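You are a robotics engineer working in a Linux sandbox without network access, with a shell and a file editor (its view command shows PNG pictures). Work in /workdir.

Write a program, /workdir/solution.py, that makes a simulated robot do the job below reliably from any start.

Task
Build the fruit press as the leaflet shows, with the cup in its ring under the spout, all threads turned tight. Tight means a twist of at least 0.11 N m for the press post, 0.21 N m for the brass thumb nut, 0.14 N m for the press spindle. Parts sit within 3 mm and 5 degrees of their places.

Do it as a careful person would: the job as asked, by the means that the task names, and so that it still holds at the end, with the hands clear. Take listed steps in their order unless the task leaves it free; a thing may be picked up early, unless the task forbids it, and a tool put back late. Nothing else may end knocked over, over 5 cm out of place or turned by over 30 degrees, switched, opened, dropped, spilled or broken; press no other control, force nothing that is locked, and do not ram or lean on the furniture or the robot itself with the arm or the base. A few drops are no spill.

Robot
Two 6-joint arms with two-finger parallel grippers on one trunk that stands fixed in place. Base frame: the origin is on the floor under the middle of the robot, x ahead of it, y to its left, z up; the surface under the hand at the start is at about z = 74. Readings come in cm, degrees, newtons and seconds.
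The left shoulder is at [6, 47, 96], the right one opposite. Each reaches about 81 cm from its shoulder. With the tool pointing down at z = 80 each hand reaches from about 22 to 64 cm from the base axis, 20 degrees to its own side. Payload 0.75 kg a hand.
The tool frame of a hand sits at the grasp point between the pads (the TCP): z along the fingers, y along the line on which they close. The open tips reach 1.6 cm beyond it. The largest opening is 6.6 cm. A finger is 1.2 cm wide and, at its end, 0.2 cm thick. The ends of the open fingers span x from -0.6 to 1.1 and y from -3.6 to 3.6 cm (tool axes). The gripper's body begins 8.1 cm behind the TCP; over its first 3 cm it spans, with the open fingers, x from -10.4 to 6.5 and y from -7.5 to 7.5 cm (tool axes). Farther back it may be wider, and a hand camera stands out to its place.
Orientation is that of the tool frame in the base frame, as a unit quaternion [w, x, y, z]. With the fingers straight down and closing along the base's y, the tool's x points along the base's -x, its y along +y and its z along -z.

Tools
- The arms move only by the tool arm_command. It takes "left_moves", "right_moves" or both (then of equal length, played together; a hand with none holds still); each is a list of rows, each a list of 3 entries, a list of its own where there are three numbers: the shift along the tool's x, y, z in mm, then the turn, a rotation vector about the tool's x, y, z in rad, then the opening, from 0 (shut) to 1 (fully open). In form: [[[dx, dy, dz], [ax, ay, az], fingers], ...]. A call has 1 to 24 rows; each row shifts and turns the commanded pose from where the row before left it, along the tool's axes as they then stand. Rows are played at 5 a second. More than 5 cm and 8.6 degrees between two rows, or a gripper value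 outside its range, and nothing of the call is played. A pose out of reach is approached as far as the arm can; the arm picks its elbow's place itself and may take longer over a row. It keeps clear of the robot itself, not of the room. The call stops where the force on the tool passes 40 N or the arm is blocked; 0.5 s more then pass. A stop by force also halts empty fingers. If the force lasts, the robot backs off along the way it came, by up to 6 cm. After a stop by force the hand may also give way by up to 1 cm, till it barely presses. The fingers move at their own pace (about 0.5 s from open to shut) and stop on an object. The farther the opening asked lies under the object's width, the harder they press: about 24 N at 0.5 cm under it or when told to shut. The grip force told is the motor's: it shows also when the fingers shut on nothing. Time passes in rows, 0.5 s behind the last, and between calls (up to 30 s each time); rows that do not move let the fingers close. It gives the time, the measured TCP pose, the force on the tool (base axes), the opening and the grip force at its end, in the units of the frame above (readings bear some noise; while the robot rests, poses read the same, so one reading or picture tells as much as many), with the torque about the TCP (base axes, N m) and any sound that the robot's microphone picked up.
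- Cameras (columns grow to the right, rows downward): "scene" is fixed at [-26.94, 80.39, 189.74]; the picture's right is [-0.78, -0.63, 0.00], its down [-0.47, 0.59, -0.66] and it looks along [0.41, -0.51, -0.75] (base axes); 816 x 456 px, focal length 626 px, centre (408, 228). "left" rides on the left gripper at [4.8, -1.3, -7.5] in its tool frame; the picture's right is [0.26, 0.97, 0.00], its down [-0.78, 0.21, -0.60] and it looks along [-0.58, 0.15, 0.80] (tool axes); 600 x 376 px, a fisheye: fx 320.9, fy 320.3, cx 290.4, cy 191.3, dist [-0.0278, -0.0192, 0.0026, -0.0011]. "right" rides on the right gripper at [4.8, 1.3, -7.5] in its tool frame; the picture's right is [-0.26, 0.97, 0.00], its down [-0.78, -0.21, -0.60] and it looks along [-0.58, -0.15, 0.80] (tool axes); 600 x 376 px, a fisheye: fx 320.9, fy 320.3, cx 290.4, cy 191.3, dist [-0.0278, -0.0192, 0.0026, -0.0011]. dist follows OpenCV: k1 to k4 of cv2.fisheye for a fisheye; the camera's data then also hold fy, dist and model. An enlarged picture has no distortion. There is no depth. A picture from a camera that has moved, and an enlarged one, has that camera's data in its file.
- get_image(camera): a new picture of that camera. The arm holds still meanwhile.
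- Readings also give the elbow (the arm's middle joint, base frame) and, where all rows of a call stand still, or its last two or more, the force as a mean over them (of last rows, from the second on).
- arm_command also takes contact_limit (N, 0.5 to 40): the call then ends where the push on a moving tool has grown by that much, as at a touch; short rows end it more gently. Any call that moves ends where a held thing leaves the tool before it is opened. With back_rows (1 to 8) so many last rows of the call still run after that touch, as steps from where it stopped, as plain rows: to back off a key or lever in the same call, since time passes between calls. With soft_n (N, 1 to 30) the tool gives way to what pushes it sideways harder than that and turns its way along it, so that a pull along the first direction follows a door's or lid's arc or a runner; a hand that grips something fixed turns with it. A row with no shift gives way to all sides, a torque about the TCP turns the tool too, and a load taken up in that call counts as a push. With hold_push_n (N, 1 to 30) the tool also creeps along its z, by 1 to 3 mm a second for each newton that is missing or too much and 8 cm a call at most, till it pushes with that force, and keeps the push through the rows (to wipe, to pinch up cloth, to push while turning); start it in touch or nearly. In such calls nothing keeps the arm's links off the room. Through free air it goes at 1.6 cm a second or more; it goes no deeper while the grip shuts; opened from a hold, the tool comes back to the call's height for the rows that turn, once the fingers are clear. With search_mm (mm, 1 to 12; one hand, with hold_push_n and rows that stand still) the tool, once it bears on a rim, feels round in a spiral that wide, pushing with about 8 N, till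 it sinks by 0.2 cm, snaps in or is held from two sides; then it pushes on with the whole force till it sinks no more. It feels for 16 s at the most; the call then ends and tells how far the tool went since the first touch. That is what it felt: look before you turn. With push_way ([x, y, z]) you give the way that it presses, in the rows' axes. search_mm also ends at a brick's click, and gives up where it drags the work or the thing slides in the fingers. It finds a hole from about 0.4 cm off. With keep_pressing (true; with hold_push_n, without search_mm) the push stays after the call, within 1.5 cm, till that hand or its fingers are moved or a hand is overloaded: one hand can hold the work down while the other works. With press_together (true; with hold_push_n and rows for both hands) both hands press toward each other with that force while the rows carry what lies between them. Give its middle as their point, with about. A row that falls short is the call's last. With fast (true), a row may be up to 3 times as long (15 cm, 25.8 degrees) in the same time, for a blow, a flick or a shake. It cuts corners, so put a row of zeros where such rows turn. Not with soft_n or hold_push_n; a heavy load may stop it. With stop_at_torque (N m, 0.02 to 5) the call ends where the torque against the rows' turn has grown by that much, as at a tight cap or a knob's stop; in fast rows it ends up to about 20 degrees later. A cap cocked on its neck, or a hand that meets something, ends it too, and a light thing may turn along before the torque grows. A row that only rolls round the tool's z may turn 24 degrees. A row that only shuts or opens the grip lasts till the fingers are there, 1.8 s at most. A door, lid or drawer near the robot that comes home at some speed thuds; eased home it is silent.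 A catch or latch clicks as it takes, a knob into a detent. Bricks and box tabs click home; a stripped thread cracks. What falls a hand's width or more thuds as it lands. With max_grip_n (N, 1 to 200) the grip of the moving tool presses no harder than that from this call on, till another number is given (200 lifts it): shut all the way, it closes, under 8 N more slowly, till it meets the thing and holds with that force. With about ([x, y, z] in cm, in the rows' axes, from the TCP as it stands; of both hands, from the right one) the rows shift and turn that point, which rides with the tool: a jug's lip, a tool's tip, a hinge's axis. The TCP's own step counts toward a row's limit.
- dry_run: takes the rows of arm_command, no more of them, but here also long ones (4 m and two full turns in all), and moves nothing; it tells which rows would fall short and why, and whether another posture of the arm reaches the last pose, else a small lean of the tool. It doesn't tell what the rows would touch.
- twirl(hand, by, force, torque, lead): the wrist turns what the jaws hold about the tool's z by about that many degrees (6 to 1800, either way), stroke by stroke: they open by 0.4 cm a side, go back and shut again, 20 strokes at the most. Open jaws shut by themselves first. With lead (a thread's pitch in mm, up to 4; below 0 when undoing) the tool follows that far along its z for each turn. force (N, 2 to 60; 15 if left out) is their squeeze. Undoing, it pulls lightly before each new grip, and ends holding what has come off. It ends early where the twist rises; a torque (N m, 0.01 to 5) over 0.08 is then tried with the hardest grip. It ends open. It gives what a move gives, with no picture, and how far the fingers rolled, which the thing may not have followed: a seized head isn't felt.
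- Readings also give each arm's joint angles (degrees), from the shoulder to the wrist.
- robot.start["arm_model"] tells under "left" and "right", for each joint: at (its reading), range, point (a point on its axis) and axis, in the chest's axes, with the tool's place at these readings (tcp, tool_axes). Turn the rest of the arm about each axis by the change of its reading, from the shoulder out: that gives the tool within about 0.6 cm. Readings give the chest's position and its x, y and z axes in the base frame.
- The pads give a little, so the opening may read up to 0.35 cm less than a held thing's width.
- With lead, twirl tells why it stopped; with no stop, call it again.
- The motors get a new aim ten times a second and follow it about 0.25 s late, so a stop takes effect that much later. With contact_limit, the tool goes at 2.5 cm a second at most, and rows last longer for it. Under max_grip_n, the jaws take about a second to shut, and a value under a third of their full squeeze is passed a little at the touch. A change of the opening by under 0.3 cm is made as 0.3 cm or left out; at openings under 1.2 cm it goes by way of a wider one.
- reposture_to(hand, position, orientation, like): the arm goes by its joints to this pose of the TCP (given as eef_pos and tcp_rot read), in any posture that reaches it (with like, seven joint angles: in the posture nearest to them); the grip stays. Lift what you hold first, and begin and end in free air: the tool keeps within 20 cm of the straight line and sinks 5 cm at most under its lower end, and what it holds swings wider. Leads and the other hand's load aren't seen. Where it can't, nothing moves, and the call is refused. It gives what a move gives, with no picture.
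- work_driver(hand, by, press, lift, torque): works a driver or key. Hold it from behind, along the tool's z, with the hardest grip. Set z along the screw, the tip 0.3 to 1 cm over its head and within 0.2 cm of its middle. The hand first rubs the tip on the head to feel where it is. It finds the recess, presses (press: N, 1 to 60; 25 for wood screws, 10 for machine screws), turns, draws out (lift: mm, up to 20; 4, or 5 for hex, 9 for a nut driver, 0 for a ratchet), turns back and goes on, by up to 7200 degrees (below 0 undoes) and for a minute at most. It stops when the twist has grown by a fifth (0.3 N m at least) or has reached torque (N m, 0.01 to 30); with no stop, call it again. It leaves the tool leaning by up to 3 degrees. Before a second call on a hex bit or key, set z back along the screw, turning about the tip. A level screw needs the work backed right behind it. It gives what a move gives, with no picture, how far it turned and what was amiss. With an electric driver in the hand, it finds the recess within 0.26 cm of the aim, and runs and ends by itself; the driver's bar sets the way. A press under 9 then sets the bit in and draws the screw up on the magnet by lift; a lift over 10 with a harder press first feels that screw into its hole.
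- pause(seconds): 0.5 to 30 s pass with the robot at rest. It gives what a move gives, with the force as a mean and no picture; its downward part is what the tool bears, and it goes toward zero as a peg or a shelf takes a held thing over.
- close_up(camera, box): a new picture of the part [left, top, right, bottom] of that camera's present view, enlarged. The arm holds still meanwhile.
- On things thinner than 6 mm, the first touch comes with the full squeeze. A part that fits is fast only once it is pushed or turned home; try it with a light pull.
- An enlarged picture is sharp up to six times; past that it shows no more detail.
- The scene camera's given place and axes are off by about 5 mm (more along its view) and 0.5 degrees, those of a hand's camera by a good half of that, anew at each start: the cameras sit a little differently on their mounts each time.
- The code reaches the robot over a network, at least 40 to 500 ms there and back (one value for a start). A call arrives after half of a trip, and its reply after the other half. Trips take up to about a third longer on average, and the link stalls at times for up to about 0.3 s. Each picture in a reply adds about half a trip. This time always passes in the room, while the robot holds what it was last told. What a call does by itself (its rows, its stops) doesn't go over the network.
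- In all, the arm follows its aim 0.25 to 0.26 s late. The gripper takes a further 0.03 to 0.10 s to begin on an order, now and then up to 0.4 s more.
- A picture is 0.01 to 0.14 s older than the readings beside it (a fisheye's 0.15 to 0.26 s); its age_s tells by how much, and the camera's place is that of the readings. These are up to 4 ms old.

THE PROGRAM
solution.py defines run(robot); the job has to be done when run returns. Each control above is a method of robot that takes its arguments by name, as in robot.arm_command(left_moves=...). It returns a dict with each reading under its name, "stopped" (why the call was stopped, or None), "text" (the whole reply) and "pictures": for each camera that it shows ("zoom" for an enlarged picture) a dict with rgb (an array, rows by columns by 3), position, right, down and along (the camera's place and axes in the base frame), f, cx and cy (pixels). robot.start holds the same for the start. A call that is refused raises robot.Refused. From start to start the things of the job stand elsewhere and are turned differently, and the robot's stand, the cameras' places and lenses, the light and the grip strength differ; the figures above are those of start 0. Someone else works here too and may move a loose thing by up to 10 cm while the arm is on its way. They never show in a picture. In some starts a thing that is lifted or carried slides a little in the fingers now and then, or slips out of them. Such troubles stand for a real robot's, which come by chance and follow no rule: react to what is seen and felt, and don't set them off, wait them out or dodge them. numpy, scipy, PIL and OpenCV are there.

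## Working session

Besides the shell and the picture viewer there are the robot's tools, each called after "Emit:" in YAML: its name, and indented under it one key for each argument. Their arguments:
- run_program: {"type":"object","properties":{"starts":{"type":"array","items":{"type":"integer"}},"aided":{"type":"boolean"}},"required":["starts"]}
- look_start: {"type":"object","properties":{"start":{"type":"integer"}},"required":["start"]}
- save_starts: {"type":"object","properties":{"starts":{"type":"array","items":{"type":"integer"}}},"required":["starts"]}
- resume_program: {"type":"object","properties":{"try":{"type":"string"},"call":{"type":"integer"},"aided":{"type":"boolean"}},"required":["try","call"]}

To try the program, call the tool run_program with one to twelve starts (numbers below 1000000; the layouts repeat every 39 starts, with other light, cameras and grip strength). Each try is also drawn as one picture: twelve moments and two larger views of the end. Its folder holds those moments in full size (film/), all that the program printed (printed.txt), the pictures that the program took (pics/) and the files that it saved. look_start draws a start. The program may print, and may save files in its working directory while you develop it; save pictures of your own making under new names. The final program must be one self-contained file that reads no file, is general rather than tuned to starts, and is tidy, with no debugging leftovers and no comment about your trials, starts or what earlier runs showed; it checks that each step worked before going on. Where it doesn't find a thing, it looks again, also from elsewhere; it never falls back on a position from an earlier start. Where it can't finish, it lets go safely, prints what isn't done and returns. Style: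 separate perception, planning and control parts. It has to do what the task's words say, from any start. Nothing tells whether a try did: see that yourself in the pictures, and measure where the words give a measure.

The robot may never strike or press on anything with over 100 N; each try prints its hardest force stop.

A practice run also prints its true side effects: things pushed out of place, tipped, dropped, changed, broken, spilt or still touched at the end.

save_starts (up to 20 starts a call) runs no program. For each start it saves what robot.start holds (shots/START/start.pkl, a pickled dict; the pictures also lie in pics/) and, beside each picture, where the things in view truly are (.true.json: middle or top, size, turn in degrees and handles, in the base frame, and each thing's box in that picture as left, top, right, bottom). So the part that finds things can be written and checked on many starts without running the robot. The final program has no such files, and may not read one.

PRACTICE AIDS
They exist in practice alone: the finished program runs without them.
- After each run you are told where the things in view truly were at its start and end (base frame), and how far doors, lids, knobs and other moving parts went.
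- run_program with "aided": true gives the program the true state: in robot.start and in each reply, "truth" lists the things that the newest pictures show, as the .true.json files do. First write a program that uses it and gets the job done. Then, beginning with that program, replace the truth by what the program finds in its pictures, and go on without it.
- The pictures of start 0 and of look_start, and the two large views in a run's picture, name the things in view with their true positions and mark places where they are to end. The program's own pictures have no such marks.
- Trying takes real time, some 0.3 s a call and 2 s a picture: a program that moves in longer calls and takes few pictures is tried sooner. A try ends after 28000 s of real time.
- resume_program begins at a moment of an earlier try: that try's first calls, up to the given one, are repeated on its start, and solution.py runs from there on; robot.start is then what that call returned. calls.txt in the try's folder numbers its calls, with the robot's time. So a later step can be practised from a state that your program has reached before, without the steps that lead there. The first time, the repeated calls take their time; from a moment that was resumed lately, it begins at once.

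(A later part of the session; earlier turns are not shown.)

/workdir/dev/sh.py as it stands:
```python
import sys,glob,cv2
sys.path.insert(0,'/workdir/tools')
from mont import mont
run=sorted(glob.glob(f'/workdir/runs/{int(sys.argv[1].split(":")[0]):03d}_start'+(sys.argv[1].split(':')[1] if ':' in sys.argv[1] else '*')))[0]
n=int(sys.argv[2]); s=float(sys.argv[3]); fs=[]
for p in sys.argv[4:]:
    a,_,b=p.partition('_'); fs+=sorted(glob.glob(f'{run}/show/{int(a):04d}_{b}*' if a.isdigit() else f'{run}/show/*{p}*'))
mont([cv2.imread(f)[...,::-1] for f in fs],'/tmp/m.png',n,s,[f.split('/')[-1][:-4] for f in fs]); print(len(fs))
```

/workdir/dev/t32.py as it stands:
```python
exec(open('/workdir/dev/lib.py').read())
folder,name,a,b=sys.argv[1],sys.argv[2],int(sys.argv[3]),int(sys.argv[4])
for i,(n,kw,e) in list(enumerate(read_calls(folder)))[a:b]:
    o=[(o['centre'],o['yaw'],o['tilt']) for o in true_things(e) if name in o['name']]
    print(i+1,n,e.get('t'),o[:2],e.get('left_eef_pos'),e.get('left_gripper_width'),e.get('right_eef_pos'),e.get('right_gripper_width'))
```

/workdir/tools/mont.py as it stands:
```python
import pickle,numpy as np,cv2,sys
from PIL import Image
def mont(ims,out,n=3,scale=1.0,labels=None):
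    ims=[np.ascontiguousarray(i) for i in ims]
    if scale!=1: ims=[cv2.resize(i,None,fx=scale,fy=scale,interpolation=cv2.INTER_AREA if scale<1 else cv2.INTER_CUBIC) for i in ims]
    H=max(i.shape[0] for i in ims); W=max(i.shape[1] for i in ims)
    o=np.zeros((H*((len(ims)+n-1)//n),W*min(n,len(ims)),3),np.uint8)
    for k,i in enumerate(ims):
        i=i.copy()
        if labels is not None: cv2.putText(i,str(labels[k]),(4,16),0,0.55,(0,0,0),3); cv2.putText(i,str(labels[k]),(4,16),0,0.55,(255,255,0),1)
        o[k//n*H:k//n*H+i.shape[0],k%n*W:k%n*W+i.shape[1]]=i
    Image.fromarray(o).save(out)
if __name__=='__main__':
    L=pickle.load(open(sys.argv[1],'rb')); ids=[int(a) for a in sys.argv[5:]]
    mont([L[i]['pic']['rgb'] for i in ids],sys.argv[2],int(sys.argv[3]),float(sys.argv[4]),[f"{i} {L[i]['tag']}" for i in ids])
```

```bash
cd /workdir; export OMP_NUM_THREADS=1 OPENBLAS_NUM_THREADS=1; python dev/sh.py 38:56 4 0.6 631 641_measure 645_measure 649_measure; cp /tmp/m.png /tmp/m1.png; python dev/t32.py runs/038_start56 "press yoke" 620 649 | cut -c1-150;  python dev/sh.py 38:50 3 0.7 663 670 672; python dev/t32.py runs/038_start50 "brass thumb nut" 1 680 | cut -c1-150
```

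```text
7
621 arm_command 1298.2 [([38.0, -9.2, 75.0], 91.0, 0)] [35.46, 4.51, 103.67] 2.81 [55.98, -1.36, 92.29] 1.72
622 arm_command 1299.8 [([38.0, -9.2, 75.0], 91.0, 0)] [35.46, 4.51, 103.67] 2.81 [55.98, -1.3, 92.28] 1.72
623 arm_command 1301.5 [([38.0, -9.2, 75.0], 91.0, 0)] [35.46, 4.51, 103.67] 2.81 [55.95, -1.26, 92.24] 1.72
624 arm_command 1302.5 [([38.0, -9.2, 75.0], 91.0, 0)] [35.46, 4.51, 103.67] 2.81 [55.97, -1.3, 92.24] 2.81
625 arm_command 1304.7 [([38.0, -9.2, 75.0], 91.0, 0)] [35.46, 4.51, 103.67] 2.81 [56.26, -1.31, 92.25] 2.81
626 arm_command 1306.4 [([38.0, -9.2, 75.0], 91.0, 0)] [35.46, 4.51, 103.67] 2.81 [56.05, -2.7, 93.69] 2.81
627 arm_command 1308.1 [([38.0, -9.2, 75.0], 91.0, 0)] [35.46, 4.51, 103.67] 2.81 [55.75, -4.79, 95.84] 2.81
628 close_up None [([38.0, -9.2, 75.0], 91.0, 0)] None None None None
629 close_up None [([38.0, -9.2, 75.0], 91.0, 0)] None None None None
630 arm_command 1314.6 [([37.2, -16.4, 75.0], 90.0, 0)] [37.55, -5.61, 79.06] 4.13 [55.67, -4.86, 96.0] 2.81
631 close_up None [([37.2, -16.4, 75.0], 90.0, 0)] None None None None
632 arm_command 1316.6 [([37.2, -16.4, 75.0], 90.0, 0)] [36.59, -7.53, 76.63] 4.13 [55.66, -4.87, 96.04] 2.81
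633 arm_command 1318.0 [([37.2, -16.4, 75.0], 90.0, 0)] [36.64, -8.64, 75.27] 4.13 [55.65, -4.87, 96.04] 2.81
634 arm_command 1319.1 [([37.2, -16.4, 75.0], 90.0, 0)] [36.64, -8.66, 75.26] 2.96 [55.65, -4.88, 96.06] 2.81
635 arm_command 1320.9 [([37.4, -16.4, 77.3], 91.0, 2)] [36.7, -8.71, 77.91] 2.96 [55.64, -4.89, 96.12] 2.81
636 arm_command 1323.6 [([37.3, -16.3, 77.4], 91.0, 2)] [36.67, -8.67, 77.96] 2.96 [46.66, 0.72, 107.12] 2.81
637 arm_command 1329.2 [([37.3, -16.3, 77.5], 91.0, 2)] [36.65, -8.68, 78.11] 2.96 [29.95, -40.89, 118.33] 2.81
638 reposture_to 1330.0 [([37.3, -16.4, 77.6], 91.0, 2)] [36.65, -8.68, 78.13] 2.96 [29.9, -40.91, 118.32] 2.81
639 arm_command 1334.5 [([54.2, 1.0, 94.7], 87.0, 29)] [54.39, 7.7, 98.57] 2.96 [29.91, -40.89, 118.35] 2.81
640 close_up None [([54.2, 1.0, 94.7], 87.0, 29)] None None None None
641 close_up None [([54.2, 1.0, 94.7], 87.0, 29)] None None None None
642 arm_command 1340.9 [([54.2, 1.1, 94.7], 87.0, 28)] [54.42, 7.77, 98.42] 2.96 [42.95, 6.34, 106.4] 2.81
643 arm_command 1342.2 [([54.2, 1.2, 94.5], 87.0, 24)] [54.42, 8.14, 97.86] 2.96 [42.98, 6.37, 106.45] 2.81
644 close_up None [([54.2, 1.2, 94.5], 87.0, 24)] None None None None
645 close_up None [([54.2, 1.2, 94.5], 87.0, 24)] None None None None
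646 arm_command 1346.1 [([54.2, 1.2, 94.5], 87.0, 24)] [54.43, 8.16, 97.81] 2.96 [40.19, 3.92, 114.37] 2.81
647 arm_command 1346.9 [([54.2, 1.3, 94.6], 87.0, 24)] [54.43, 8.25, 97.88] 2.96 [40.18, 3.88, 114.48] 2.81
648 close_up None [([54.2, 1.3, 94.5], 87.0, 24)] None None None None
649 close_up None [([54.2, 1.3, 94.5], 87.0, 24)] None None None None
4
2 reposture_to 4.6 [([49.2, -18.8, 77.5], -96.0, 0)] [29.8, 41.13, 118.4] 6.6 [28.11, -6.3, 104.54] 6.6
3 arm_command 8.7 [([49.2, -18.8, 77.5], -96.0, 0)] [29.8, 41.13, 118.41] 6.6 [29.78, -41.28, 118.03] 6.6
4 reposture_to 9.9 [([49.2, -18.8, 77.5], -96.0, 0)] [29.79, 41.17, 118.43] 6.6 [29.72, -41.36, 118.02] 6.6
5 arm_command 15.4 [([49.2, -18.8, 77.5], -96.0, 0)] [48.84, 7.72, 103.14] 6.6 [29.71, -41.36, 118.08] 6.6
6 close_up None [([49.2, -18.8, 77.5], -96.0, 0)] None None None None
7 arm_command 19.2 [([49.2, -18.8, 77.5], -96.0, 0)] [45.21, 9.91, 101.3] 6.6 [29.7, -41.31, 118.1] 6.6
8 close_up None [([49.2, -18.8, 77.5], -96.0, 0)] None None None None
9 arm_command 25.1 [([49.2, -18.8, 77.5], -96.0, 0)] [48.82, 8.1, 99.87] 6.6 [29.71, -41.31, 118.1] 6.6
10 arm_command 29.9 [([49.2, -18.8, 77.5], -96.0, 0)] [51.0, 7.63, 97.41] 6.6 [29.71, -41.31, 118.11] 6.6
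11 close_up None [([49.2, -18.8, 77.5], -96.0, 0)] None None None None
12 arm_command 34.2 [([49.2, -18.8, 77.5], -96.0, 0)] [31.07, 10.95, 102.18] 6.6 [29.71, -41.31, 118.11] 6.6
13 close_up None [([49.2, -18.8, 77.5], -96.0, 0)] None None None None
14 arm_command 38.8 [([49.2, -18.8, 77.5], -96.0, 0)] [37.13, 19.82, 98.34] 6.6 [29.71, -41.32, 118.12] 6.6
15 arm_command 42.4 [([49.2, -18.8, 77.5], -96.0, 0)] [46.83, 18.97, 97.66] 6.6 [29.71, -41.32, 118.12] 6.6
16 close_up None [([49.2, -18.8, 77.5], -96.0, 0)] None None None None
17 arm_command 48.3 [([49.2, -18.8, 77.5], -96.0, 0)] [37.76, 10.89, 99.96] 6.6 [29.71, -41.32, 118.12] 6.6
18 arm_command 53.3 [([49.2, -18.8, 77.5], -96.0, 0)] [29.65, -0.87, 101.4] 6.6 [29.71, -41.32, 118.13] 6.6
19 close_up None [([49.2, -18.8, 77.5], -96.0, 0)] None None None None
20 arm_command 58.2 [([49.2, -18.8, 77.5], -96.0, 0)] [32.66, 13.67, 101.22] 6.6 [29.71, -41.32, 118.13] 6.6
21 arm_command 62.2 [([49.2, -18.8, 77.5], -96.0, 0)] [41.22, 29.9, 95.26] 6.6 [29.71, -41.32, 118.13] 6.6
22 close_up None [([49.2, -18.8, 77.5], -96.0, 0)] None None None None
23 arm_command 67.9 [([49.2, -18.8, 77.5], -96.0, 0)] [29.97, 41.04, 117.89] 6.6 [29.71, -41.32, 118.13] 6.6
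24 reposture_to 69.1 [([49.2, -18.8, 77.5], -96.0, 0)] [29.94, 41.07, 117.94] 6.6 [29.71, -41.32, 118.13] 6.6
25 arm_command 73.9 [([49.2, -18.8, 77.5], -96.0, 0)] [29.95, 41.07, 117.94] 6.6 [45.45, -1.61, 101.86] 6.6
26 close_up None [([49.2, -18.8, 77.5], -96.0, 0)] None None None None
27 arm_command 78.1 [([49.2, -18.8, 77.5], -96.0, 0)] [29.95, 41.07, 117.94] 6.6 [54.03, -9.61, 99.56] 6.6
28 close_up None [([49.2, -18.8, 77.5], -96.0, 0)] None None None None
29 arm_command 82.2 [([49.2, -18.8, 77.5], -96.0, 0)] [29.95, 41.07, 117.94] 6.6 [45.25, -18.14, 100.77] 6.6
30 close_up None [([49.2, -18.8, 77.5], -96.0, 0)] None None None None
31 arm_command 88.5 [([49.2, -18.8, 77.5], -96.0, 0)] [29.96, 41.06, 117.95] 6.6 [43.35, -5.06, 97.54] 6.6
32 arm_command 93.9 [([49.2, -18.8, 77.5], -96.0, 0)] [29.96, 41.06, 117.95] 6.6 [39.68, 4.26, 99.95] 6.6
33 close_up None [([49.2, -18.8, 77.5], -96.0, 0)] None None None None
34 arm_command 98.4 [([49.2, -18.8, 77.5], -96.0, 0)] [29.96, 41.06, 117.95] 6.6 [37.78, -13.62, 101.17] 6.6
35 close_up None [([49.2, -18.8, 77.5], -96.0, 0)] None None None None
36 arm_command 103.1 [([49.2, -18.8, 77.5], -96.0, 0)] [29.96, 41.06, 117.96] 6.6 [56.7, -19.86, 100.3] 6.6
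37 close_up None [([49.2, -18.8, 77.5], -96.0, 0)] None None None None
38 arm_command 108.6 [([49.2, -18.8, 77.5], -96.0, 0)] [29.96, 41.06, 117.96] 6.6 [38.13, -14.95, 102.54] 6.6
39 arm_command 113.2 [([49.2, -18.8, 77.5], -96.0, 0)] [29.96, 41.06, 117.96] 6.6 [27.57, -4.77, 96.44] 6.6
40 close_up None [([49.2, -18.8, 77.5], -96.0, 0)] None None None None
41 arm_command 118.9 [([49.2, -18.8, 77.5], -96.0, 0)] [29.96, 41.06, 117.97] 6.6 [29.89, -41.04, 117.96] 6.6
42 reposture_to 120.1 [([49.2, -18.8, 77.5], -96.0, 0)] [29.96, 41.06, 117.97] 6.6 [29.86, -41.01, 118.0] 6.6
43 close_up None [([49.2, -18.8, 77.5], -96.0, 0)] None None None None
44 arm_command 124.3 [([49.2, -18.8, 77.5], -96.0, 0)] [38.62, 18.04, 107.96] 6.6 [29.86, -41.02, 117.99] 6.6
45 close_up None [([49.2, -18.8, 77.5], -96.0, 0)] None None None None
46 arm_command 127.9 [([49.2, -18.8, 77.5], -96.0, 0)] [58.08, 21.16, 106.38] 6.6 [29.85, -41.02, 117.98] 6.6
47 close_up None [([49.2, -18.8, 77.5], -96.0, 0)] None None None None
48 arm_command 131.3 [([49.2, -18.8, 77.5], -96.0, 0)] [57.88, 36.6, 106.11] 6.6 [29.85, -41.02, 117.98] 6.6
49 close_up None [([49.2, -18.8, 77.5], -96.0, 0)] None None None None
50 arm_command 134.7 [([49.2, -18.8, 77.5], -96.0, 0)] [48.5, 49.96, 108.56] 6.6 [29.85, -41.02, 117.98] 6.6
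51 close_up None [([49.2, -18.8, 77.5], -96.0, 0)] None None None None
52 arm_command 138.4 [([49.2, -18.8, 77.5], -96.0, 0)] [50.19, 31.5, 108.82] 6.6 [29.84, -41.02, 117.98] 6.6
53 close_up None [([49.2, -18.8, 77.5], -96.0, 0)] None None None None
54 arm_command 142.3 [([49.2, -18.8, 77.5], -96.0, 0)] [30.07, 40.98, 118.22] 6.6 [29.84, -41.02, 117.98] 6.6
55 reposture_to 143.5 [([49.2, -18.8, 77.5], -96.0, 0)] [30.06, 40.98, 118.2] 6.6 [29.81, -41.03, 117.97] 6.6
56 arm_command 147.3 [([49.2, -18.8, 77.5], -96.0, 0)] [30.06, 40.98, 118.22] 6.6 [38.61, -9.6, 108.58] 6.6
57 close_up None [([49.2, -18.8, 77.5], -96.0, 0)] None None None None
58 arm_command 150.7 [([49.2, -18.8, 77.5], -96.0, 0)] [30.05, 40.98, 118.23] 6.6 [50.19, -8.59, 102.61] 6.6
59 close_up None [([49.2, -18.8, 77.5], -96.0, 0)] None None None None
60 arm_command 154.5 [([49.2, -18.8, 77.5], -96.0, 0)] [30.05, 40.98, 118.22] 6.6 [56.83, -29.24, 106.41] 6.6
61 close_up None [([49.2, -18.8, 77.5], -96.0, 0)] None None None None
62 arm_command 157.7 [([49.2, -18.8, 77.5], -96.0, 0)] [30.05, 40.98, 118.22] 6.6 [47.55, -40.27, 109.08] 6.6
63 close_up None [([49.2, -18.8, 77.5], -96.0, 0)] None None None None
64 arm_command 160.9 [([49.2, -18.8, 77.5], -96.0, 0)] [30.04, 40.99, 118.22] 6.6 [45.85, -27.97, 108.52] 6.6
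65 close_up None [([49.2, -18.8, 77.5], -96.0, 0)] None None None None
66 arm_command 164.7 [([49.2, -18.8, 77.5], -96.0, 0)] [30.04, 40.98, 118.22] 6.6 [30.02, -40.94, 118.07] 6.6
67 reposture_to 165.9 [([49.2, -18.8, 77.5], -96.0, 0)] [30.03, 40.99, 118.22] 6.6 [29.94, -40.94, 118.06] 6.6
68 close_up None [([49.2, -18.8, 77.5], -96.0, 0)] None None None None
69 arm_command 201.2 [([49.2, -18.8, 77.5], -96.0, 0)] [52.78, 28.49, 88.79] 2.11 [29.99, -40.97, 118.22] 6.6
70 close_up None [([49.2, -18.8, 77.5], -96.0, 0)] None None None None
71 arm_command 204.2 [([49.2, -18.8, 77.5], -96.0, 0)] [54.29, 28.79, 86.36] 2.11 [29.99, -40.97, 118.23] 6.6
72 arm_command 206.0 [([49.2, -18.8, 77.5], -96.0, 0)] [55.24, 28.7, 84.69] 2.11 [29.99, -40.97, 118.23] 6.6
73 arm_command 207.4 [([49.2, -18.8, 77.5], -96.0, 0)] [55.28, 28.7, 84.69] 0.89 [29.99, -40.97, 118.23] 6.6
74 arm_command 209.7 [([49.2, -18.8, 77.5], -96.0, 0)] [55.35, 28.72, 87.58] 0.89 [29.99, -40.97, 118.23] 6.6
75 arm_command 214.5 [([49.2, -18.8, 77.5], -96.0, 0)] [55.43, 28.69, 87.81] 0.89 [56.41, -4.05, 94.29] 6.6
76 arm_command 218.8 [([49.2, -18.8, 77.5], -96.0, 0)] [59.03, 9.15, 92.29] 0.89 [56.45, -3.97, 94.36] 6.6
77 close_up None [([49.2, -18.8, 77.5], -96.0, 0)] None None None None
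78 close_up None [([49.2, -18.8, 77.5], -96.0, 0)] None None None None
79 arm_command 222.4 [([49.2, -18.8, 77.5], -96.0, 0)] [59.14, 9.23, 91.39] 0.89 [56.46, -3.95, 94.34] 6.6
80 arm_command 224.2 [([49.2, -18.8, 77.5], -96.0, 0)] [59.14, 9.11, 90.56] 0.89 [56.47, -3.94, 94.32] 6.6
81 arm_command 226.2 [([49.2, -18.8, 77.5], -96.0, 0)] [59.17, 9.12, 89.38] 0.89 [56.47, -3.93, 94.31] 6.6
82 arm_command 227.4 [([49.2, -18.8, 77.5], -96.0, 0)] [59.2, 9.08, 89.54] 0.89 [56.47, -3.94, 94.31] 6.6
83 arm_command 228.8 [([49.2, -18.8, 77.5], -96.0, 0)] [59.25, 9.04, 89.59] 1.58 [56.47, -3.93, 94.3] 6.6
84 arm_command 230.8 [([49.2, -18.8, 77.5], -96.0, 0)] [58.31, 9.64, 91.08] 1.58 [56.48, -3.93, 94.29] 6.6
85 arm_command 232.8 [([49.2, -18.8, 77.5], -96.0, 0)] [56.99, 10.55, 93.54] 1.58 [56.48, -3.92, 94.27] 6.6
86 close_up None [([49.2, -18.8, 77.5], -96.0, 0)] None None None None
87 close_up None [([49.2, -18.8, 77.5], -96.0, 0)] None None None None
88 arm_command 239.0 [([49.2, -18.8, 77.5], -96.0, 0)] [51.21, 24.03, 87.81] 2.09 [56.49, -3.9, 94.24] 6.6
89 close_up None [([49.2, -18.8, 77.5], -96.0, 0)] None None None None
90 arm_command 241.9 [([49.2, -18.8, 77.5], -96.0, 0)] [53.52, 24.05, 85.77] 2.09 [56.49, -3.89, 94.22] 6.6
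91 arm_command 243.7 [([49.2, -18.8, 77.5], -96.0, 0)] [54.72, 24.01, 84.42] 2.09 [56.49, -3.89, 94.21] 6.6
92 arm_command 245.1 [([49.2, -18.8, 77.5], -96.0, 0)] [54.87, 23.93, 84.52] 0.89 [56.49, -3.88, 94.2] 6.6
93 arm_command 247.3 [([49.2, -18.8, 77.5], -96.0, 0)] [54.91, 23.93, 87.41] 0.89 [56.49, -3.88, 94.19] 6.6
94 arm_command 252.5 [([49.2, -18.8, 77.5], -96.0, 0)] [61.17, 12.3, 93.35] 0.89 [56.48, -3.87, 94.14] 6.6
95 arm_command 257.1 [([49.2, -18.8, 77.5], -96.0, 0)] [61.26, 6.52, 91.79] 0.89 [56.48, -3.87, 94.11] 6.6
96 close_up None [([49.2, -18.8, 77.5], -96.0, 0)] None None None None
97 close_up None [([49.2, -18.8, 77.5], -96.0, 0)] None None None None
98 arm_command 260.9 [([49.2, -18.8, 77.5], -96.0, 0)] [61.12, 6.58, 90.35] 0.89 [56.48, -3.86, 94.09] 6.6
99 arm_command 262.1 [([49.2, -18.8, 77.5], -96.0, 0)] [61.06, 6.59, 89.78] 0.89 [56.48, -3.86, 94.09] 6.6
100 arm_command 263.2 [([49.2, -18.8, 77.5], -96.0, 0)] [61.05, 6.62, 89.64] 0.89 [56.5, -3.85, 94.09] 6.6
101 arm_command 264.9 [([49.2, -18.8, 77.5], -96.0, 0)] [61.07, 6.66, 89.63] 1.58 [56.5, -3.85, 94.09] 6.6
102 arm_command 266.9 [([49.2, -18.8, 77.5], -96.0, 0)] [60.71, 7.93, 90.94] 1.58 [56.49, -3.85, 94.08] 6.6
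103 arm_command 268.9 [([49.2, -18.8, 77.5], -96.0, 0)] [60.0, 9.84, 92.88] 1.58 [56.49, -3.85, 94.07] 6.6
104 close_up None [([49.2, -18.8, 77.5], -96.0, 0)] None None None None
105 close_up None [([49.2, -18.8, 77.5], -96.0, 0)] None None None None
106 arm_command 276.3 [([49.2, -18.8, 77.5], -96.0, 0)] [55.88, 25.01, 101.34] 3.98 [56.49, -3.84, 94.05] 6.6
107 arm_command 281.1 [([49.2, -18.8, 77.5], -96.0, 0)] [55.54, 37.55, 89.05] 3.98 [56.46, -3.85, 94.04] 6.6
108 close_up None [([49.2, -18.8, 77.5], -96.0, 0)] None None None None
109 arm_command 284.1 [([49.2, -18.8, 77.5], -96.0, 0)] [55.54, 39.73, 86.79] 3.98 [56.46, -3.85, 94.04] 6.6
110 arm_command 285.9 [([49.2, -18.8, 77.5], -96.0, 0)] [55.62, 40.98, 85.8] 3.98 [56.46, -3.84, 94.03] 6.6
111 arm_command 287.3 [([49.2, -18.8, 77.5], -96.0, 0)] [55.63, 40.97, 85.75] 2.78 [56.46, -3.84, 94.03] 6.6
112 arm_command 289.5 [([49.2, -18.8, 77.5], -96.0, 0)] [55.6, 41.04, 88.49] 2.78 [56.45, -3.84, 94.02] 6.6
113 arm_command 291.5 [([49.2, -18.8, 77.5], -96.0, 0)] [55.62, 41.03, 88.56] 2.78 [57.36, -10.19, 94.46] 6.6
114 arm_command 296.3 [([49.2, -18.8, 77.5], -96.0, 0)] [62.45, 26.57, 103.65] 2.78 [57.27, -10.27, 94.48] 6.6
115 arm_command 300.6 [([49.2, -18.8, 77.5], -96.0, 0)] [59.93, 5.34, 122.41] 2.78 [57.29, -10.28, 94.52] 6.6
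116 arm_command 304.8 [([49.2, -18.8, 77.5], -96.0, 0)] [60.35, 2.22, 93.52] 2.78 [57.3, -10.32, 94.61] 6.6
117 close_up None [([49.2, -18.8, 77.5], -96.0, 0)] None None None None
118 close_up None [([49.2, -18.8, 77.5], -96.0, 0)] None None None None
119 arm_command 308.4 [([49.2, -18.8, 77.5], -96.0, 0)] [60.42, 2.32, 92.69] 2.78 [57.31, -10.34, 94.67] 6.6
120 arm_command 310.2 [([49.2, -18.8, 77.5], -96.0, 0)] [60.47, 2.26, 92.02] 2.78 [57.31, -10.35, 94.7] 6.6
121 arm_command 311.4 [([49.2, -18.8, 77.5], -96.0, 0)] [60.5, 2.21, 92.33] 2.78 [57.32, -10.35, 94.72] 6.6
122 arm_command 312.9 [([49.2, -18.8, 77.5], -96.0, 0)] [60.45, 2.24, 92.02] 3.48 [57.31, -10.35, 94.74] 6.6
123 arm_command 314.9 [([49.2, -18.8, 77.5], -96.0, 0)] [59.02, 2.62, 93.41] 3.48 [57.31, -10.35, 94.77] 6.6
124 arm_command 317.0 [([49.2, -18.8, 77.5], -96.0, 0)] [56.91, 3.27, 95.52] 3.48 [57.32, -10.35, 94.81] 6.6
125 close_up None [([49.2, -18.8, 77.5], -96.0, 0)] None None None None
126 close_up None [([49.2, -18.8, 77.5], -96.0, 0)] None None None None
127 arm_command 323.9 [([49.2, -18.8, 77.5], -96.0, 0)] [60.02, 14.41, 93.69] 2.09 [57.33, -10.37, 94.88] 6.6
128 arm_command 328.3 [([49.2, -18.8, 77.5], -96.0, 0)] [59.89, 25.33, 88.97] 2.09 [57.34, -10.38, 94.93] 6.6
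< truncated lines 159-568 >
..., -5.66, 92.47] 1.7
539 arm_command 1315.1 [([49.5, -19.0, 77.5], -97.0, 0)] [30.07, 40.94, 118.52] 2.81 [55.78, -6.0, 91.78] 2.81
540 arm_command 1316.5 [([49.5, -19.0, 77.5], -97.0, 0)] [30.07, 40.94, 118.52] 2.81 [55.77, -5.99, 91.81] 1.7
541 arm_command 1321.9 [([49.5, -19.0, 77.5], -97.0, 0)] [30.07, 40.94, 118.52] 2.81 [55.71, -5.65, 92.39] 1.7
542 arm_command 1327.1 [([49.5, -19.0, 77.5], -97.0, 0)] [30.07, 40.94, 118.52] 2.81 [55.7, -6.0, 91.74] 2.81
543 arm_command 1328.5 [([49.5, -19.0, 77.5], -97.0, 0)] [30.07, 40.94, 118.52] 2.81 [55.78, -6.01, 91.76] 1.68
544 arm_command 1333.7 [([49.5, -19.0, 77.5], -97.0, 0)] [30.07, 40.94, 118.52] 2.81 [55.69, -5.67, 92.35] 1.7
545 arm_command 1339.0 [([49.5, -19.0, 77.5], -97.0, 0)] [30.07, 40.94, 118.52] 2.81 [55.8, -6.13, 91.85] 2.81
546 arm_command 1340.4 [([49.5, -19.0, 77.5], -97.0, 0)] [30.07, 40.94, 118.52] 2.81 [55.79, -6.12, 91.87] 1.7
547 arm_command 1345.4 [([49.5, -19.0, 77.5], -97.0, 0)] [30.07, 40.94, 118.52] 2.81 [55.63, -5.63, 92.44] 1.73
548 arm_command 1350.9 [([49.5, -19.0, 77.5], -97.0, 0)] [30.07, 40.94, 118.52] 2.81 [55.85, -6.11, 91.87] 2.83
549 arm_command 1352.3 [([49.5, -19.0, 77.5], -97.0, 0)] [30.07, 40.94, 118.52] 2.81 [55.8, -6.11, 91.86] 1.7
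550 arm_command 1356.9 [([49.5, -19.0, 77.5], -97.0, 0)] [30.07, 40.94, 118.52] 2.81 [55.71, -5.68, 92.41] 1.7
551 arm_command 1362.1 [([49.5, -19.0, 77.5], -97.0, 0)] [30.07, 40.94, 118.52] 2.81 [55.76, -6.05, 91.65] 2.83
552 arm_command 1364.1 [([49.5, -19.0, 77.5], -97.0, 0)] [30.07, 40.94, 118.52] 2.81 [55.75, -7.55, 92.87] 2.83
553 arm_command 1366.2 [([49.5, -19.0, 77.5], -97.0, 0)] [30.07, 40.94, 118.52] 2.81 [55.91, -9.78, 94.81] 2.83
554 arm_command 1371.3 [([49.5, -19.0, 77.5], -97.0, 0)] [44.8, -3.94, 100.41] 2.81 [55.86, -9.82, 94.98] 2.83
555 close_up None [([49.5, -19.0, 77.5], -97.0, 0)] None None None None
556 close_up None [([49.5, -19.0, 77.5], -97.0, 0)] None None None None
557 arm_command 1378.5 [([49.5, -19.0, 77.5], -97.0, 0)] [29.96, 41.16, 118.05] 2.81 [55.88, -9.81, 95.17] 2.83
558 reposture_to 1379.7 [([49.5, -19.0, 77.5], -97.0, 0)] [29.89, 41.19, 118.02] 2.81 [55.88, -9.82, 95.2] 2.83
559 arm_command 1380.8 [([49.5, -19.0, 77.5], -97.0, 0)] [29.89, 41.19, 118.04] 2.81 [55.95, -7.35, 93.16] 2.83
560 arm_command 1382.8 [([49.5, -19.0, 77.5], -97.0, 0)] [29.89, 41.19, 118.06] 2.81 [55.96, -5.93, 91.91] 2.83
561 arm_command 1384.2 [([49.5, -19.0, 77.5], -97.0, 0)] [29.9, 41.19, 118.06] 2.81 [55.79, -5.82, 91.81] 1.73
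562 arm_command 1387.4 [([49.5, -19.0, 77.5], -97.0, 0)] [29.9, 41.19, 118.08] 2.81 [55.66, -5.63, 91.91] 1.73
563 arm_command 1391.2 [([49.5, -19.0, 77.5], -97.0, 0)] [29.89, 41.19, 118.1] 2.81 [55.71, -6.11, 91.7] 2.83
564 arm_command 1392.6 [([49.5, -19.0, 77.5], -97.0, 0)] [29.89, 41.19, 118.11] 2.81 [55.77, -6.14, 91.71] 1.7
565 arm_command 1395.8 [([49.5, -19.0, 77.5], -97.0, 0)] [29.88, 41.2, 118.13] 2.81 [55.56, -5.83, 91.77] 1.7
566 arm_command 1398.6 [([49.5, -19.0, 77.5], -97.0, 0)] [29.88, 41.2, 118.14] 2.81 [55.71, -6.09, 91.68] 2.81
567 arm_command 1400.0 [([49.5, -19.0, 77.5], -97.0, 0)] [29.87, 41.2, 118.14] 2.81 [55.79, -6.08, 91.75] 1.68
568 arm_command 1403.2 [([49.5, -19.0, 77.5], -97.0, 0)] [29.87, 41.2, 118.15] 2.81 [55.57, -5.81, 91.82] 1.7
569 arm_command 1406.1 [([49.5, -19.0, 77.5], -97.0, 0)] [29.87, 41.2, 118.16] 2.81 [55.76, -6.03, 91.71] 2.81
570 arm_command 1407.5 [([49.5, -19.0, 77.5], -97.0, 0)] [29.87, 41.2, 118.16] 2.81 [55.76, -6.03, 91.73] 1.7
571 arm_command 1410.7 [([49.5, -19.0, 77.5], -97.0, 0)] [29.87, 41.2, 118.16] 2.81 [55.6, -5.74, 91.81] 1.7
572 arm_command 1414.0 [([49.5, -19.0, 77.5], -97.0, 0)] [29.87, 41.2, 118.16] 2.81 [55.69, -6.09, 91.7] 2.81
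573 arm_command 1415.4 [([49.5, -19.0, 77.5], -97.0, 0)] [29.86, 41.2, 118.16] 2.81 [55.77, -6.07, 91.71] 1.73
574 arm_command 1418.5 [([49.5, -19.0, 77.5], -97.0, 0)] [29.86, 41.2, 118.17] 2.81 [55.56, -5.83, 91.8] 1.73
575 arm_command 1421.7 [([49.5, -19.0, 77.5], -97.0, 0)] [29.86, 41.2, 118.17] 2.81 [55.74, -6.04, 91.63] 2.83
576 arm_command 1423.2 [([49.5, -19.0, 77.5], -97.0, 0)] [29.86, 41.2, 118.17] 2.81 [55.78, -6.03, 91.67] 1.73
577 arm_command 1426.4 [([49.5, -19.0, 77.5], -97.0, 0)] [29.86, 41.2, 118.17] 2.81 [55.59, -5.76, 91.77] 1.7
578 arm_command 1429.4 [([49.5, -19.0, 77.5], -97.0, 0)] [29.86, 41.2, 118.17] 2.81 [55.82, -5.96, 91.79] 2.81
579 arm_command 1430.8 [([49.5, -19.0, 77.5], -97.0, 0)] [29.86, 41.2, 118.17] 2.81 [55.81, -5.94, 91.76] 1.7
580 arm_command 1434.0 [([49.5, -19.0, 77.5], -97.0, 0)] [29.86, 41.2, 118.17] 2.81 [55.6, -5.75, 91.85] 1.7
581 arm_command 1437.2 [([49.5, -19.0, 77.5], -97.0, 0)] [29.86, 41.2, 118.17] 2.81 [55.75, -6.1, 91.58] 2.81
582 arm_command 1438.7 [([49.5, -19.0, 77.5], -97.0, 0)] [29.86, 41.2, 118.17] 2.81 [55.78, -6.1, 91.59] 1.7
583 arm_command 1441.8 [([49.5, -19.0, 77.5], -97.0, 0)] [29.86, 41.2, 118.17] 2.81 [55.56, -5.78, 91.68] 1.7
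584 arm_command 1444.7 [([49.5, -19.0, 77.5], -97.0, 0)] [29.86, 41.2, 118.17] 2.81 [55.71, -6.11, 91.54] 2.81
585 arm_command 1446.1 [([49.5, -19.0, 77.5], -97.0, 0)] [29.86, 41.2, 118.17] 2.81 [55.76, -6.08, 91.66] 1.7
586 arm_command 1449.3 [([49.5, -19.0, 77.5], -97.0, 0)] [29.85, 41.2, 118.17] 2.81 [55.6, -5.72, 91.77] 1.7
587 arm_command 1452.9 [([49.5, -19.0, 77.5], -97.0, 0)] [29.86, 41.2, 118.17] 2.81 [55.67, -5.92, 91.68] 2.81
588 arm_command 1454.3 [([49.5, -19.0, 77.5], -97.0, 0)] [29.85, 41.2, 118.17] 2.81 [55.75, -5.98, 91.62] 1.7
589 arm_command 1457.5 [([49.5, -19.0, 77.5], -97.0, 0)] [29.85, 41.2, 118.17] 2.81 [55.59, -5.75, 91.72] 1.7
590 arm_command 1460.3 [([49.5, -19.0, 77.5], -97.0, 0)] [29.85, 41.2, 118.17] 2.81 [55.73, -5.93, 91.54] 2.81
591 arm_command 1461.8 [([49.5, -19.0, 77.5], -97.0, 0)] [29.85, 41.2, 118.17] 2.81 [55.75, -5.91, 91.57] 1.68
592 arm_command 1465.0 [([49.5, -19.0, 77.5], -97.0, 0)] [29.85, 41.2, 118.17] 2.81 [55.59, -5.73, 91.69] 1.7
593 arm_command 1467.8 [([49.5, -19.0, 77.5], -97.0, 0)] [29.85, 41.2, 118.17] 2.81 [55.81, -6.1, 91.63] 2.81
594 arm_command 1469.1 [([49.5, -19.0, 77.5], -97.0, 0)] [29.85, 41.2, 118.17] 2.81 [55.8, -6.07, 91.68] 1.7
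595 arm_command 1472.3 [([49.5, -19.0, 77.5], -97.0, 0)] [29.85, 41.2, 118.17] 2.81 [55.62, -5.72, 91.78] 1.7
596 arm_command 1475.1 [([49.5, -19.0, 77.5], -97.0, 0)] [29.85, 41.2, 118.17] 2.81 [55.82, -5.98, 91.71] 2.81
597 arm_command 1476.5 [([49.5, -19.0, 77.5], -97.0, 0)] [29.85, 41.2, 118.17] 2.81 [55.8, -5.97, 91.72] 1.7
598 arm_command 1478.3 [([49.5, -19.0, 77.5], -97.0, 0)] [29.85, 41.2, 118.17] 2.81 [55.76, -5.9, 91.69] 1.7
599 arm_command 1480.1 [([49.5, -19.0, 77.5], -97.0, 0)] [29.85, 41.2, 118.17] 2.81 [55.69, -5.82, 91.72] 1.7
600 arm_command 1481.9 [([49.5, -19.0, 77.5], -97.0, 0)] [29.85, 41.2, 118.17] 2.81 [55.64, -5.86, 91.75] 1.73
601 arm_command 1483.7 [([49.5, -19.0, 77.5], -97.0, 0)] [29.85, 41.2, 118.17] 2.81 [55.64, -5.78, 91.76] 1.7
602 arm_command 1485.5 [([49.5, -19.0, 77.5], -97.0, 0)] [29.85, 41.2, 118.17] 2.81 [55.61, -5.73, 91.75] 1.73
603 arm_command 1487.5 [([49.5, -19.0, 77.5], -97.0, 0)] [29.85, 41.2, 118.17] 2.81 [55.6, -5.71, 91.75] 1.73
604 arm_command 1489.3 [([49.5, -19.0, 77.5], -97.0, 0)] [29.85, 41.2, 118.17] 2.81 [55.6, -5.71, 91.76] 1.7
605 arm_command 1490.7 [([49.5, -19.0, 77.5], -97.0, 0)] [29.85, 41.2, 118.17] 2.81 [55.59, -5.74, 91.76] 2.81
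606 arm_command 1493.3 [([49.5, -19.0, 77.5], -97.0, 0)] [29.85, 41.2, 118.17] 2.81 [55.68, -6.09, 91.67] 2.81
607 arm_command 1495.5 [([49.5, -19.0, 77.5], -97.0, 0)] [29.85, 41.2, 118.17] 2.81 [55.61, -7.61, 92.89] 2.81
608 arm_command 1497.5 [([49.5, -19.0, 77.5], -97.0, 0)] [29.85, 41.2, 118.17] 2.81 [55.67, -9.8, 94.89] 2.81
609 arm_command 1502.6 [([49.5, -19.0, 77.5], -97.0, 0)] [44.68, -4.12, 100.19] 2.81 [55.64, -9.85, 95.03] 2.81
610 close_up None [([49.5, -19.0, 77.5], -97.0, 0)] None None None None
611 close_up None [([49.5, -19.0, 77.5], -97.0, 0)] None None None None
612 arm_command 1511.2 [([49.5, -19.0, 77.5], -97.0, 0)] [44.71, -4.2, 100.23] 2.81 [50.82, -19.01, 86.78] 4.1
613 arm_command 1515.9 [([48.9, -24.5, 77.6], -98.0, 8)] [44.72, -4.24, 100.22] 2.81 [39.06, -32.01, 80.86] 4.1
614 close_up None [([48.9, -24.5, 77.6], -98.0, 8)] None None None None
615 arm_command 1518.7 [([48.9, -24.5, 77.6], -98.0, 8)] [44.72, -4.25, 100.21] 2.81 [38.78, -31.99, 77.33] 4.1
616 arm_command 1520.5 [([48.9, -24.5, 77.6], -98.0, 8)] [44.73, -4.27, 100.21] 2.81 [39.35, -31.79, 75.9] 4.1
617 arm_command 1522.5 [([48.9, -24.5, 77.6], -98.0, 8)] [44.73, -4.28, 100.2] 2.81 [38.57, -32.13, 75.59] 4.1
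618 arm_command 1524.5 [([48.9, -24.5, 77.6], -98.0, 8)] [44.74, -4.28, 100.2] 2.81 [38.82, -31.99, 75.8] 4.1
619 arm_command 1526.0 [([48.9, -24.5, 77.6], -98.0, 8)] [44.74, -4.29, 100.19] 2.81 [38.79, -32.01, 75.76] 2.95
620 arm_command 1528.2 [([48.8, -24.4, 77.5], -98.0, 0)] [44.74, -4.3, 100.18] 2.81 [39.34, -31.89, 78.64] 2.95
621 arm_command 1533.4 [([48.8, -24.4, 77.5], -98.0, 0)] [29.79, 41.02, 118.13] 2.81 [39.45, -31.83, 78.78] 2.95
622 reposture_to 1534.6 [([48.8, -24.4, 77.5], -98.0, 0)] [29.76, 41.07, 118.12] 2.81 [39.47, -31.83, 78.8] 2.95
623 arm_command 1539.2 [([48.8, -24.4, 77.5], -98.0, 0)] [29.74, 40.99, 118.14] 2.81 [29.24, -9.01, 106.45] 2.95
624 close_up None [([48.8, -24.4, 77.5], -98.0, 0)] None None None None
625 arm_command 1545.3 [([48.8, -24.4, 77.5], -98.0, 0)] [19.3, -5.42, 109.07] 4.1 [29.26, -9.0, 106.72] 2.95
626 close_up None [([48.8, -24.4, 77.5], -98.0, 0)] None None None None
627 arm_command 1548.3 [([48.8, -24.4, 77.5], -98.0, 0)] [21.78, -6.36, 107.91] 4.1 [29.26, -9.0, 106.83] 2.95
628 arm_command 1550.1 [([48.8, -24.4, 77.5], -98.0, 0)] [23.04, -7.12, 106.81] 4.1 [29.26, -9.0, 106.88] 2.95
629 arm_command 1551.5 [([48.8, -24.4, 77.5], -98.0, 0)] [23.1, -7.13, 106.82] 2.95 [29.31, -9.04, 106.91] 2.95
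630 arm_command 1553.2 [([48.8, -24.4, 77.5], -98.0, 0)] [23.01, -7.26, 106.51] 2.95 [29.28, -9.05, 106.98] 3.65
631 arm_command 1555.2 [([48.8, -24.4, 77.5], -98.0, 0)] [23.02, -7.28, 106.43] 2.95 [29.03, -9.11, 108.91] 3.65
632 arm_command 1557.2 [([48.8, -24.4, 77.5], -98.0, 0)] [23.02, -7.28, 106.39] 2.95 [28.73, -9.23, 111.96] 3.65
633 arm_command 1561.0 [([48.8, -24.4, 77.5], -98.0, 0)] [23.02, -7.26, 106.32] 2.95 [29.8, -41.09, 117.93] 3.65
634 reposture_to 1562.2 [([48.8, -24.4, 77.5], -98.0, 0)] [23.03, -7.25, 106.3] 2.95 [29.74, -41.15, 117.95] 3.65
635 arm_command 1566.6 [([48.8, -24.4, 77.5], -98.0, 0)] [23.05, -7.24, 106.25] 2.95 [49.03, -4.06, 109.71] 3.65
636 arm_command 1571.1 [([48.8, -24.4, 77.5], -98.0, 0)] [32.75, -0.26, 98.85] 2.95 [49.06, -3.98, 109.78] 3.65
637 arm_command 1575.4 [([48.8, -24.4, 77.5], -98.0, 0)] [55.5, 9.8, 96.93] 2.95 [49.07, -3.94, 109.8] 3.65
638 close_up None [([48.8, -24.4, 77.5], -98.0, 0)] None None None None
639 close_up None [([48.8, -24.4, 77.5], -98.0, 0)] None None None None
640 arm_command 1579.5 [([48.8, -24.4, 77.5], -98.0, 0)] [55.4, 9.88, 95.53] 2.95 [49.09, -3.89, 109.79] 3.65
641 arm_command 1581.5 [([48.8, -24.4, 77.5], -98.0, 0)] [55.32, 9.76, 95.72] 2.95 [49.1, -3.88, 109.79] 3.65
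642 arm_command 1583.6 [([48.8, -24.4, 77.5], -98.0, 0)] [55.48, 10.03, 95.87] 2.95 [49.1, -3.86, 109.78] 3.65
643 arm_command 1585.6 [([48.8, -24.4, 77.5], -98.0, 0)] [55.44, 9.91, 96.0] 2.95 [49.1, -3.85, 109.78] 3.65
644 arm_command 1587.6 [([48.8, -24.4, 77.5], -98.0, 0)] [55.55, 9.74, 95.41] 2.95 [49.11, -3.84, 109.77] 3.65
645 arm_command 1589.4 [([48.8, -24.4, 77.5], -98.0, 0)] [55.56, 9.8, 96.47] 2.95 [49.11, -3.84, 109.8] 3.65
646 arm_command 1593.7 [([48.8, -24.4, 77.5], -98.0, 0)] [55.56, 9.8, 96.72] 2.95 [41.58, 4.03, 106.66] 3.65
647 arm_command 1594.9 [([48.8, -24.4, 77.5], -98.0, 0)] [55.56, 9.85, 96.69] 2.95 [41.6, 4.08, 106.64] 3.65
648 close_up None [([48.8, -24.4, 77.5], -98.0, 0)] None None None None
649 close_up None [([48.8, -24.4, 77.5], -98.0, 0)] None None None None
650 arm_command 1598.9 [([48.8, -24.4, 77.5], -98.0, 0)] [55.42, 9.74, 95.92] 2.95 [41.59, 4.08, 106.67] 3.65
651 arm_command 1600.9 [([48.8, -24.4, 77.5], -98.0, 0)] [55.51, 9.82, 95.93] 2.95 [41.59, 4.09, 106.67] 3.65
652 arm_command 1603.0 [([48.8, -24.4, 77.5], -98.0, 0)] [55.43, 9.86, 94.94] 2.95 [41.58, 4.09, 106.67] 3.65
653 arm_command 1605.2 [([48.8, -24.4, 77.5], -98.0, 0)] [55.45, 9.83, 93.03] 2.95 [41.58, 4.1, 106.66] 3.65
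654 arm_command 1606.3 [([48.8, -24.4, 77.5], -98.0, 0)] [55.43, 9.79, 93.05] 2.95 [41.58, 4.1, 106.65] 3.65
655 arm_command 1607.7 [([48.8, -24.4, 77.5], -98.0, 0)] [55.45, 9.62, 93.35] 3.65 [41.58, 4.1, 106.65] 3.65
656 arm_command 1609.7 [([48.8, -24.4, 77.5], -98.0, 0)] [55.41, 11.19, 94.28] 3.65 [41.58, 4.11, 106.64] 3.65
657 arm_command 1611.7 [([48.8, -24.4, 77.5], -98.0, 0)] [55.34, 13.64, 95.94] 3.65 [41.58, 4.11, 106.63] 3.65
658 close_up None [([48.8, -24.4, 77.5], -98.0, 0)] None None None None
659 close_up None [([48.8, -24.4, 77.5], -98.0, 0)] None None None None
660 arm_command 1620.3 [([48.8, -24.4, 77.5], -98.0, 0)] [55.28, 13.68, 96.1] 3.65 [46.29, -4.8, 105.75] 4.06
661 arm_command 1624.5 [([48.8, -24.4, 77.5], -98.0, 0)] [55.32, 13.7, 96.18] 3.65 [49.59, -11.35, 93.91] 4.06
662 arm_command 1628.7 [([48.8, -24.4, 77.5], -98.0, 0)] [55.28, 13.69, 96.28] 3.65 [49.34, -18.99, 83.73] 4.06
663 close_up None [([48.8, -24.4, 77.5], -98.0, 0)] None None None None
664 arm_command 1630.8 [([48.8, -24.4, 77.5], -98.0, 0)] [55.27, 13.7, 96.32] 3.65 [49.32, -19.01, 83.7] 4.06
665 arm_command 1632.8 [([48.8, -24.4, 77.5], -98.0, 0)] [55.29, 13.71, 96.33] 3.65 [49.37, -19.01, 85.97] 4.06
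666 arm_command 1634.8 [([48.8, -24.4, 77.5], -98.0, 0)] [55.29, 13.72, 96.36] 3.65 [49.43, -19.05, 89.13] 4.06
667 arm_command 1637.4 [([48.8, -24.4, 77.5], -98.0, 0)] [55.28, 13.74, 96.41] 3.65 [48.91, -19.45, 105.31] 4.06
668 close_up None [([48.8, -24.4, 77.5], -98.0, 0)] None None None None
669 arm_command 1640.6 [([48.8, -24.4, 77.5], -98.0, 0)] [55.27, 13.75, 96.45] 3.65 [40.33, -11.82, 102.91] 4.06
670 close_up None [([48.8, -24.4, 77.5], -98.0, 0)] None None None None
671 arm_command 1646.3 [([48.8, -24.4, 77.5], -98.0, 0)] [55.26, 13.74, 96.51] 3.65 [42.42, -28.57, 102.68] 4.06
672 close_up None [([48.8, -24.4, 77.5], -98.0, 0)] None None None None
673 arm_command 1652.7 [([48.8, -24.4, 77.5], -98.0, 0)] [42.83, 15.24, 104.48] 3.65 [42.37, -28.6, 102.68] 4.06
674 close_up None [([48.8, -24.4, 77.5], -98.0, 0)] None None None None
675 arm_command 1656.4 [([48.8, -24.4, 77.5], -98.0, 0)] [61.32, 25.84, 101.37] 3.65 [42.36, -28.59, 102.67] 4.06
676 close_up None [([48.8, -24.4, 77.5], -98.0, 0)] None None None None
677 arm_command 1659.9 [([48.8, -24.4, 77.5], -98.0, 0)] [62.61, 43.15, 103.67] 3.65 [42.35, -28.6, 102.69] 4.06
678 close_up None [([48.8, -24.4, 77.5], -98.0, 0)] None None None None
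679 arm_command 1663.9 [([48.8, -24.4, 77.5], -98.0, 0)] [47.27, 49.68, 104.72] 3.65 [42.34, -28.61, 102.71] 4.06
680 close_up None [([48.8, -24.4, 77.5], -98.0, 0)] None None None None
```

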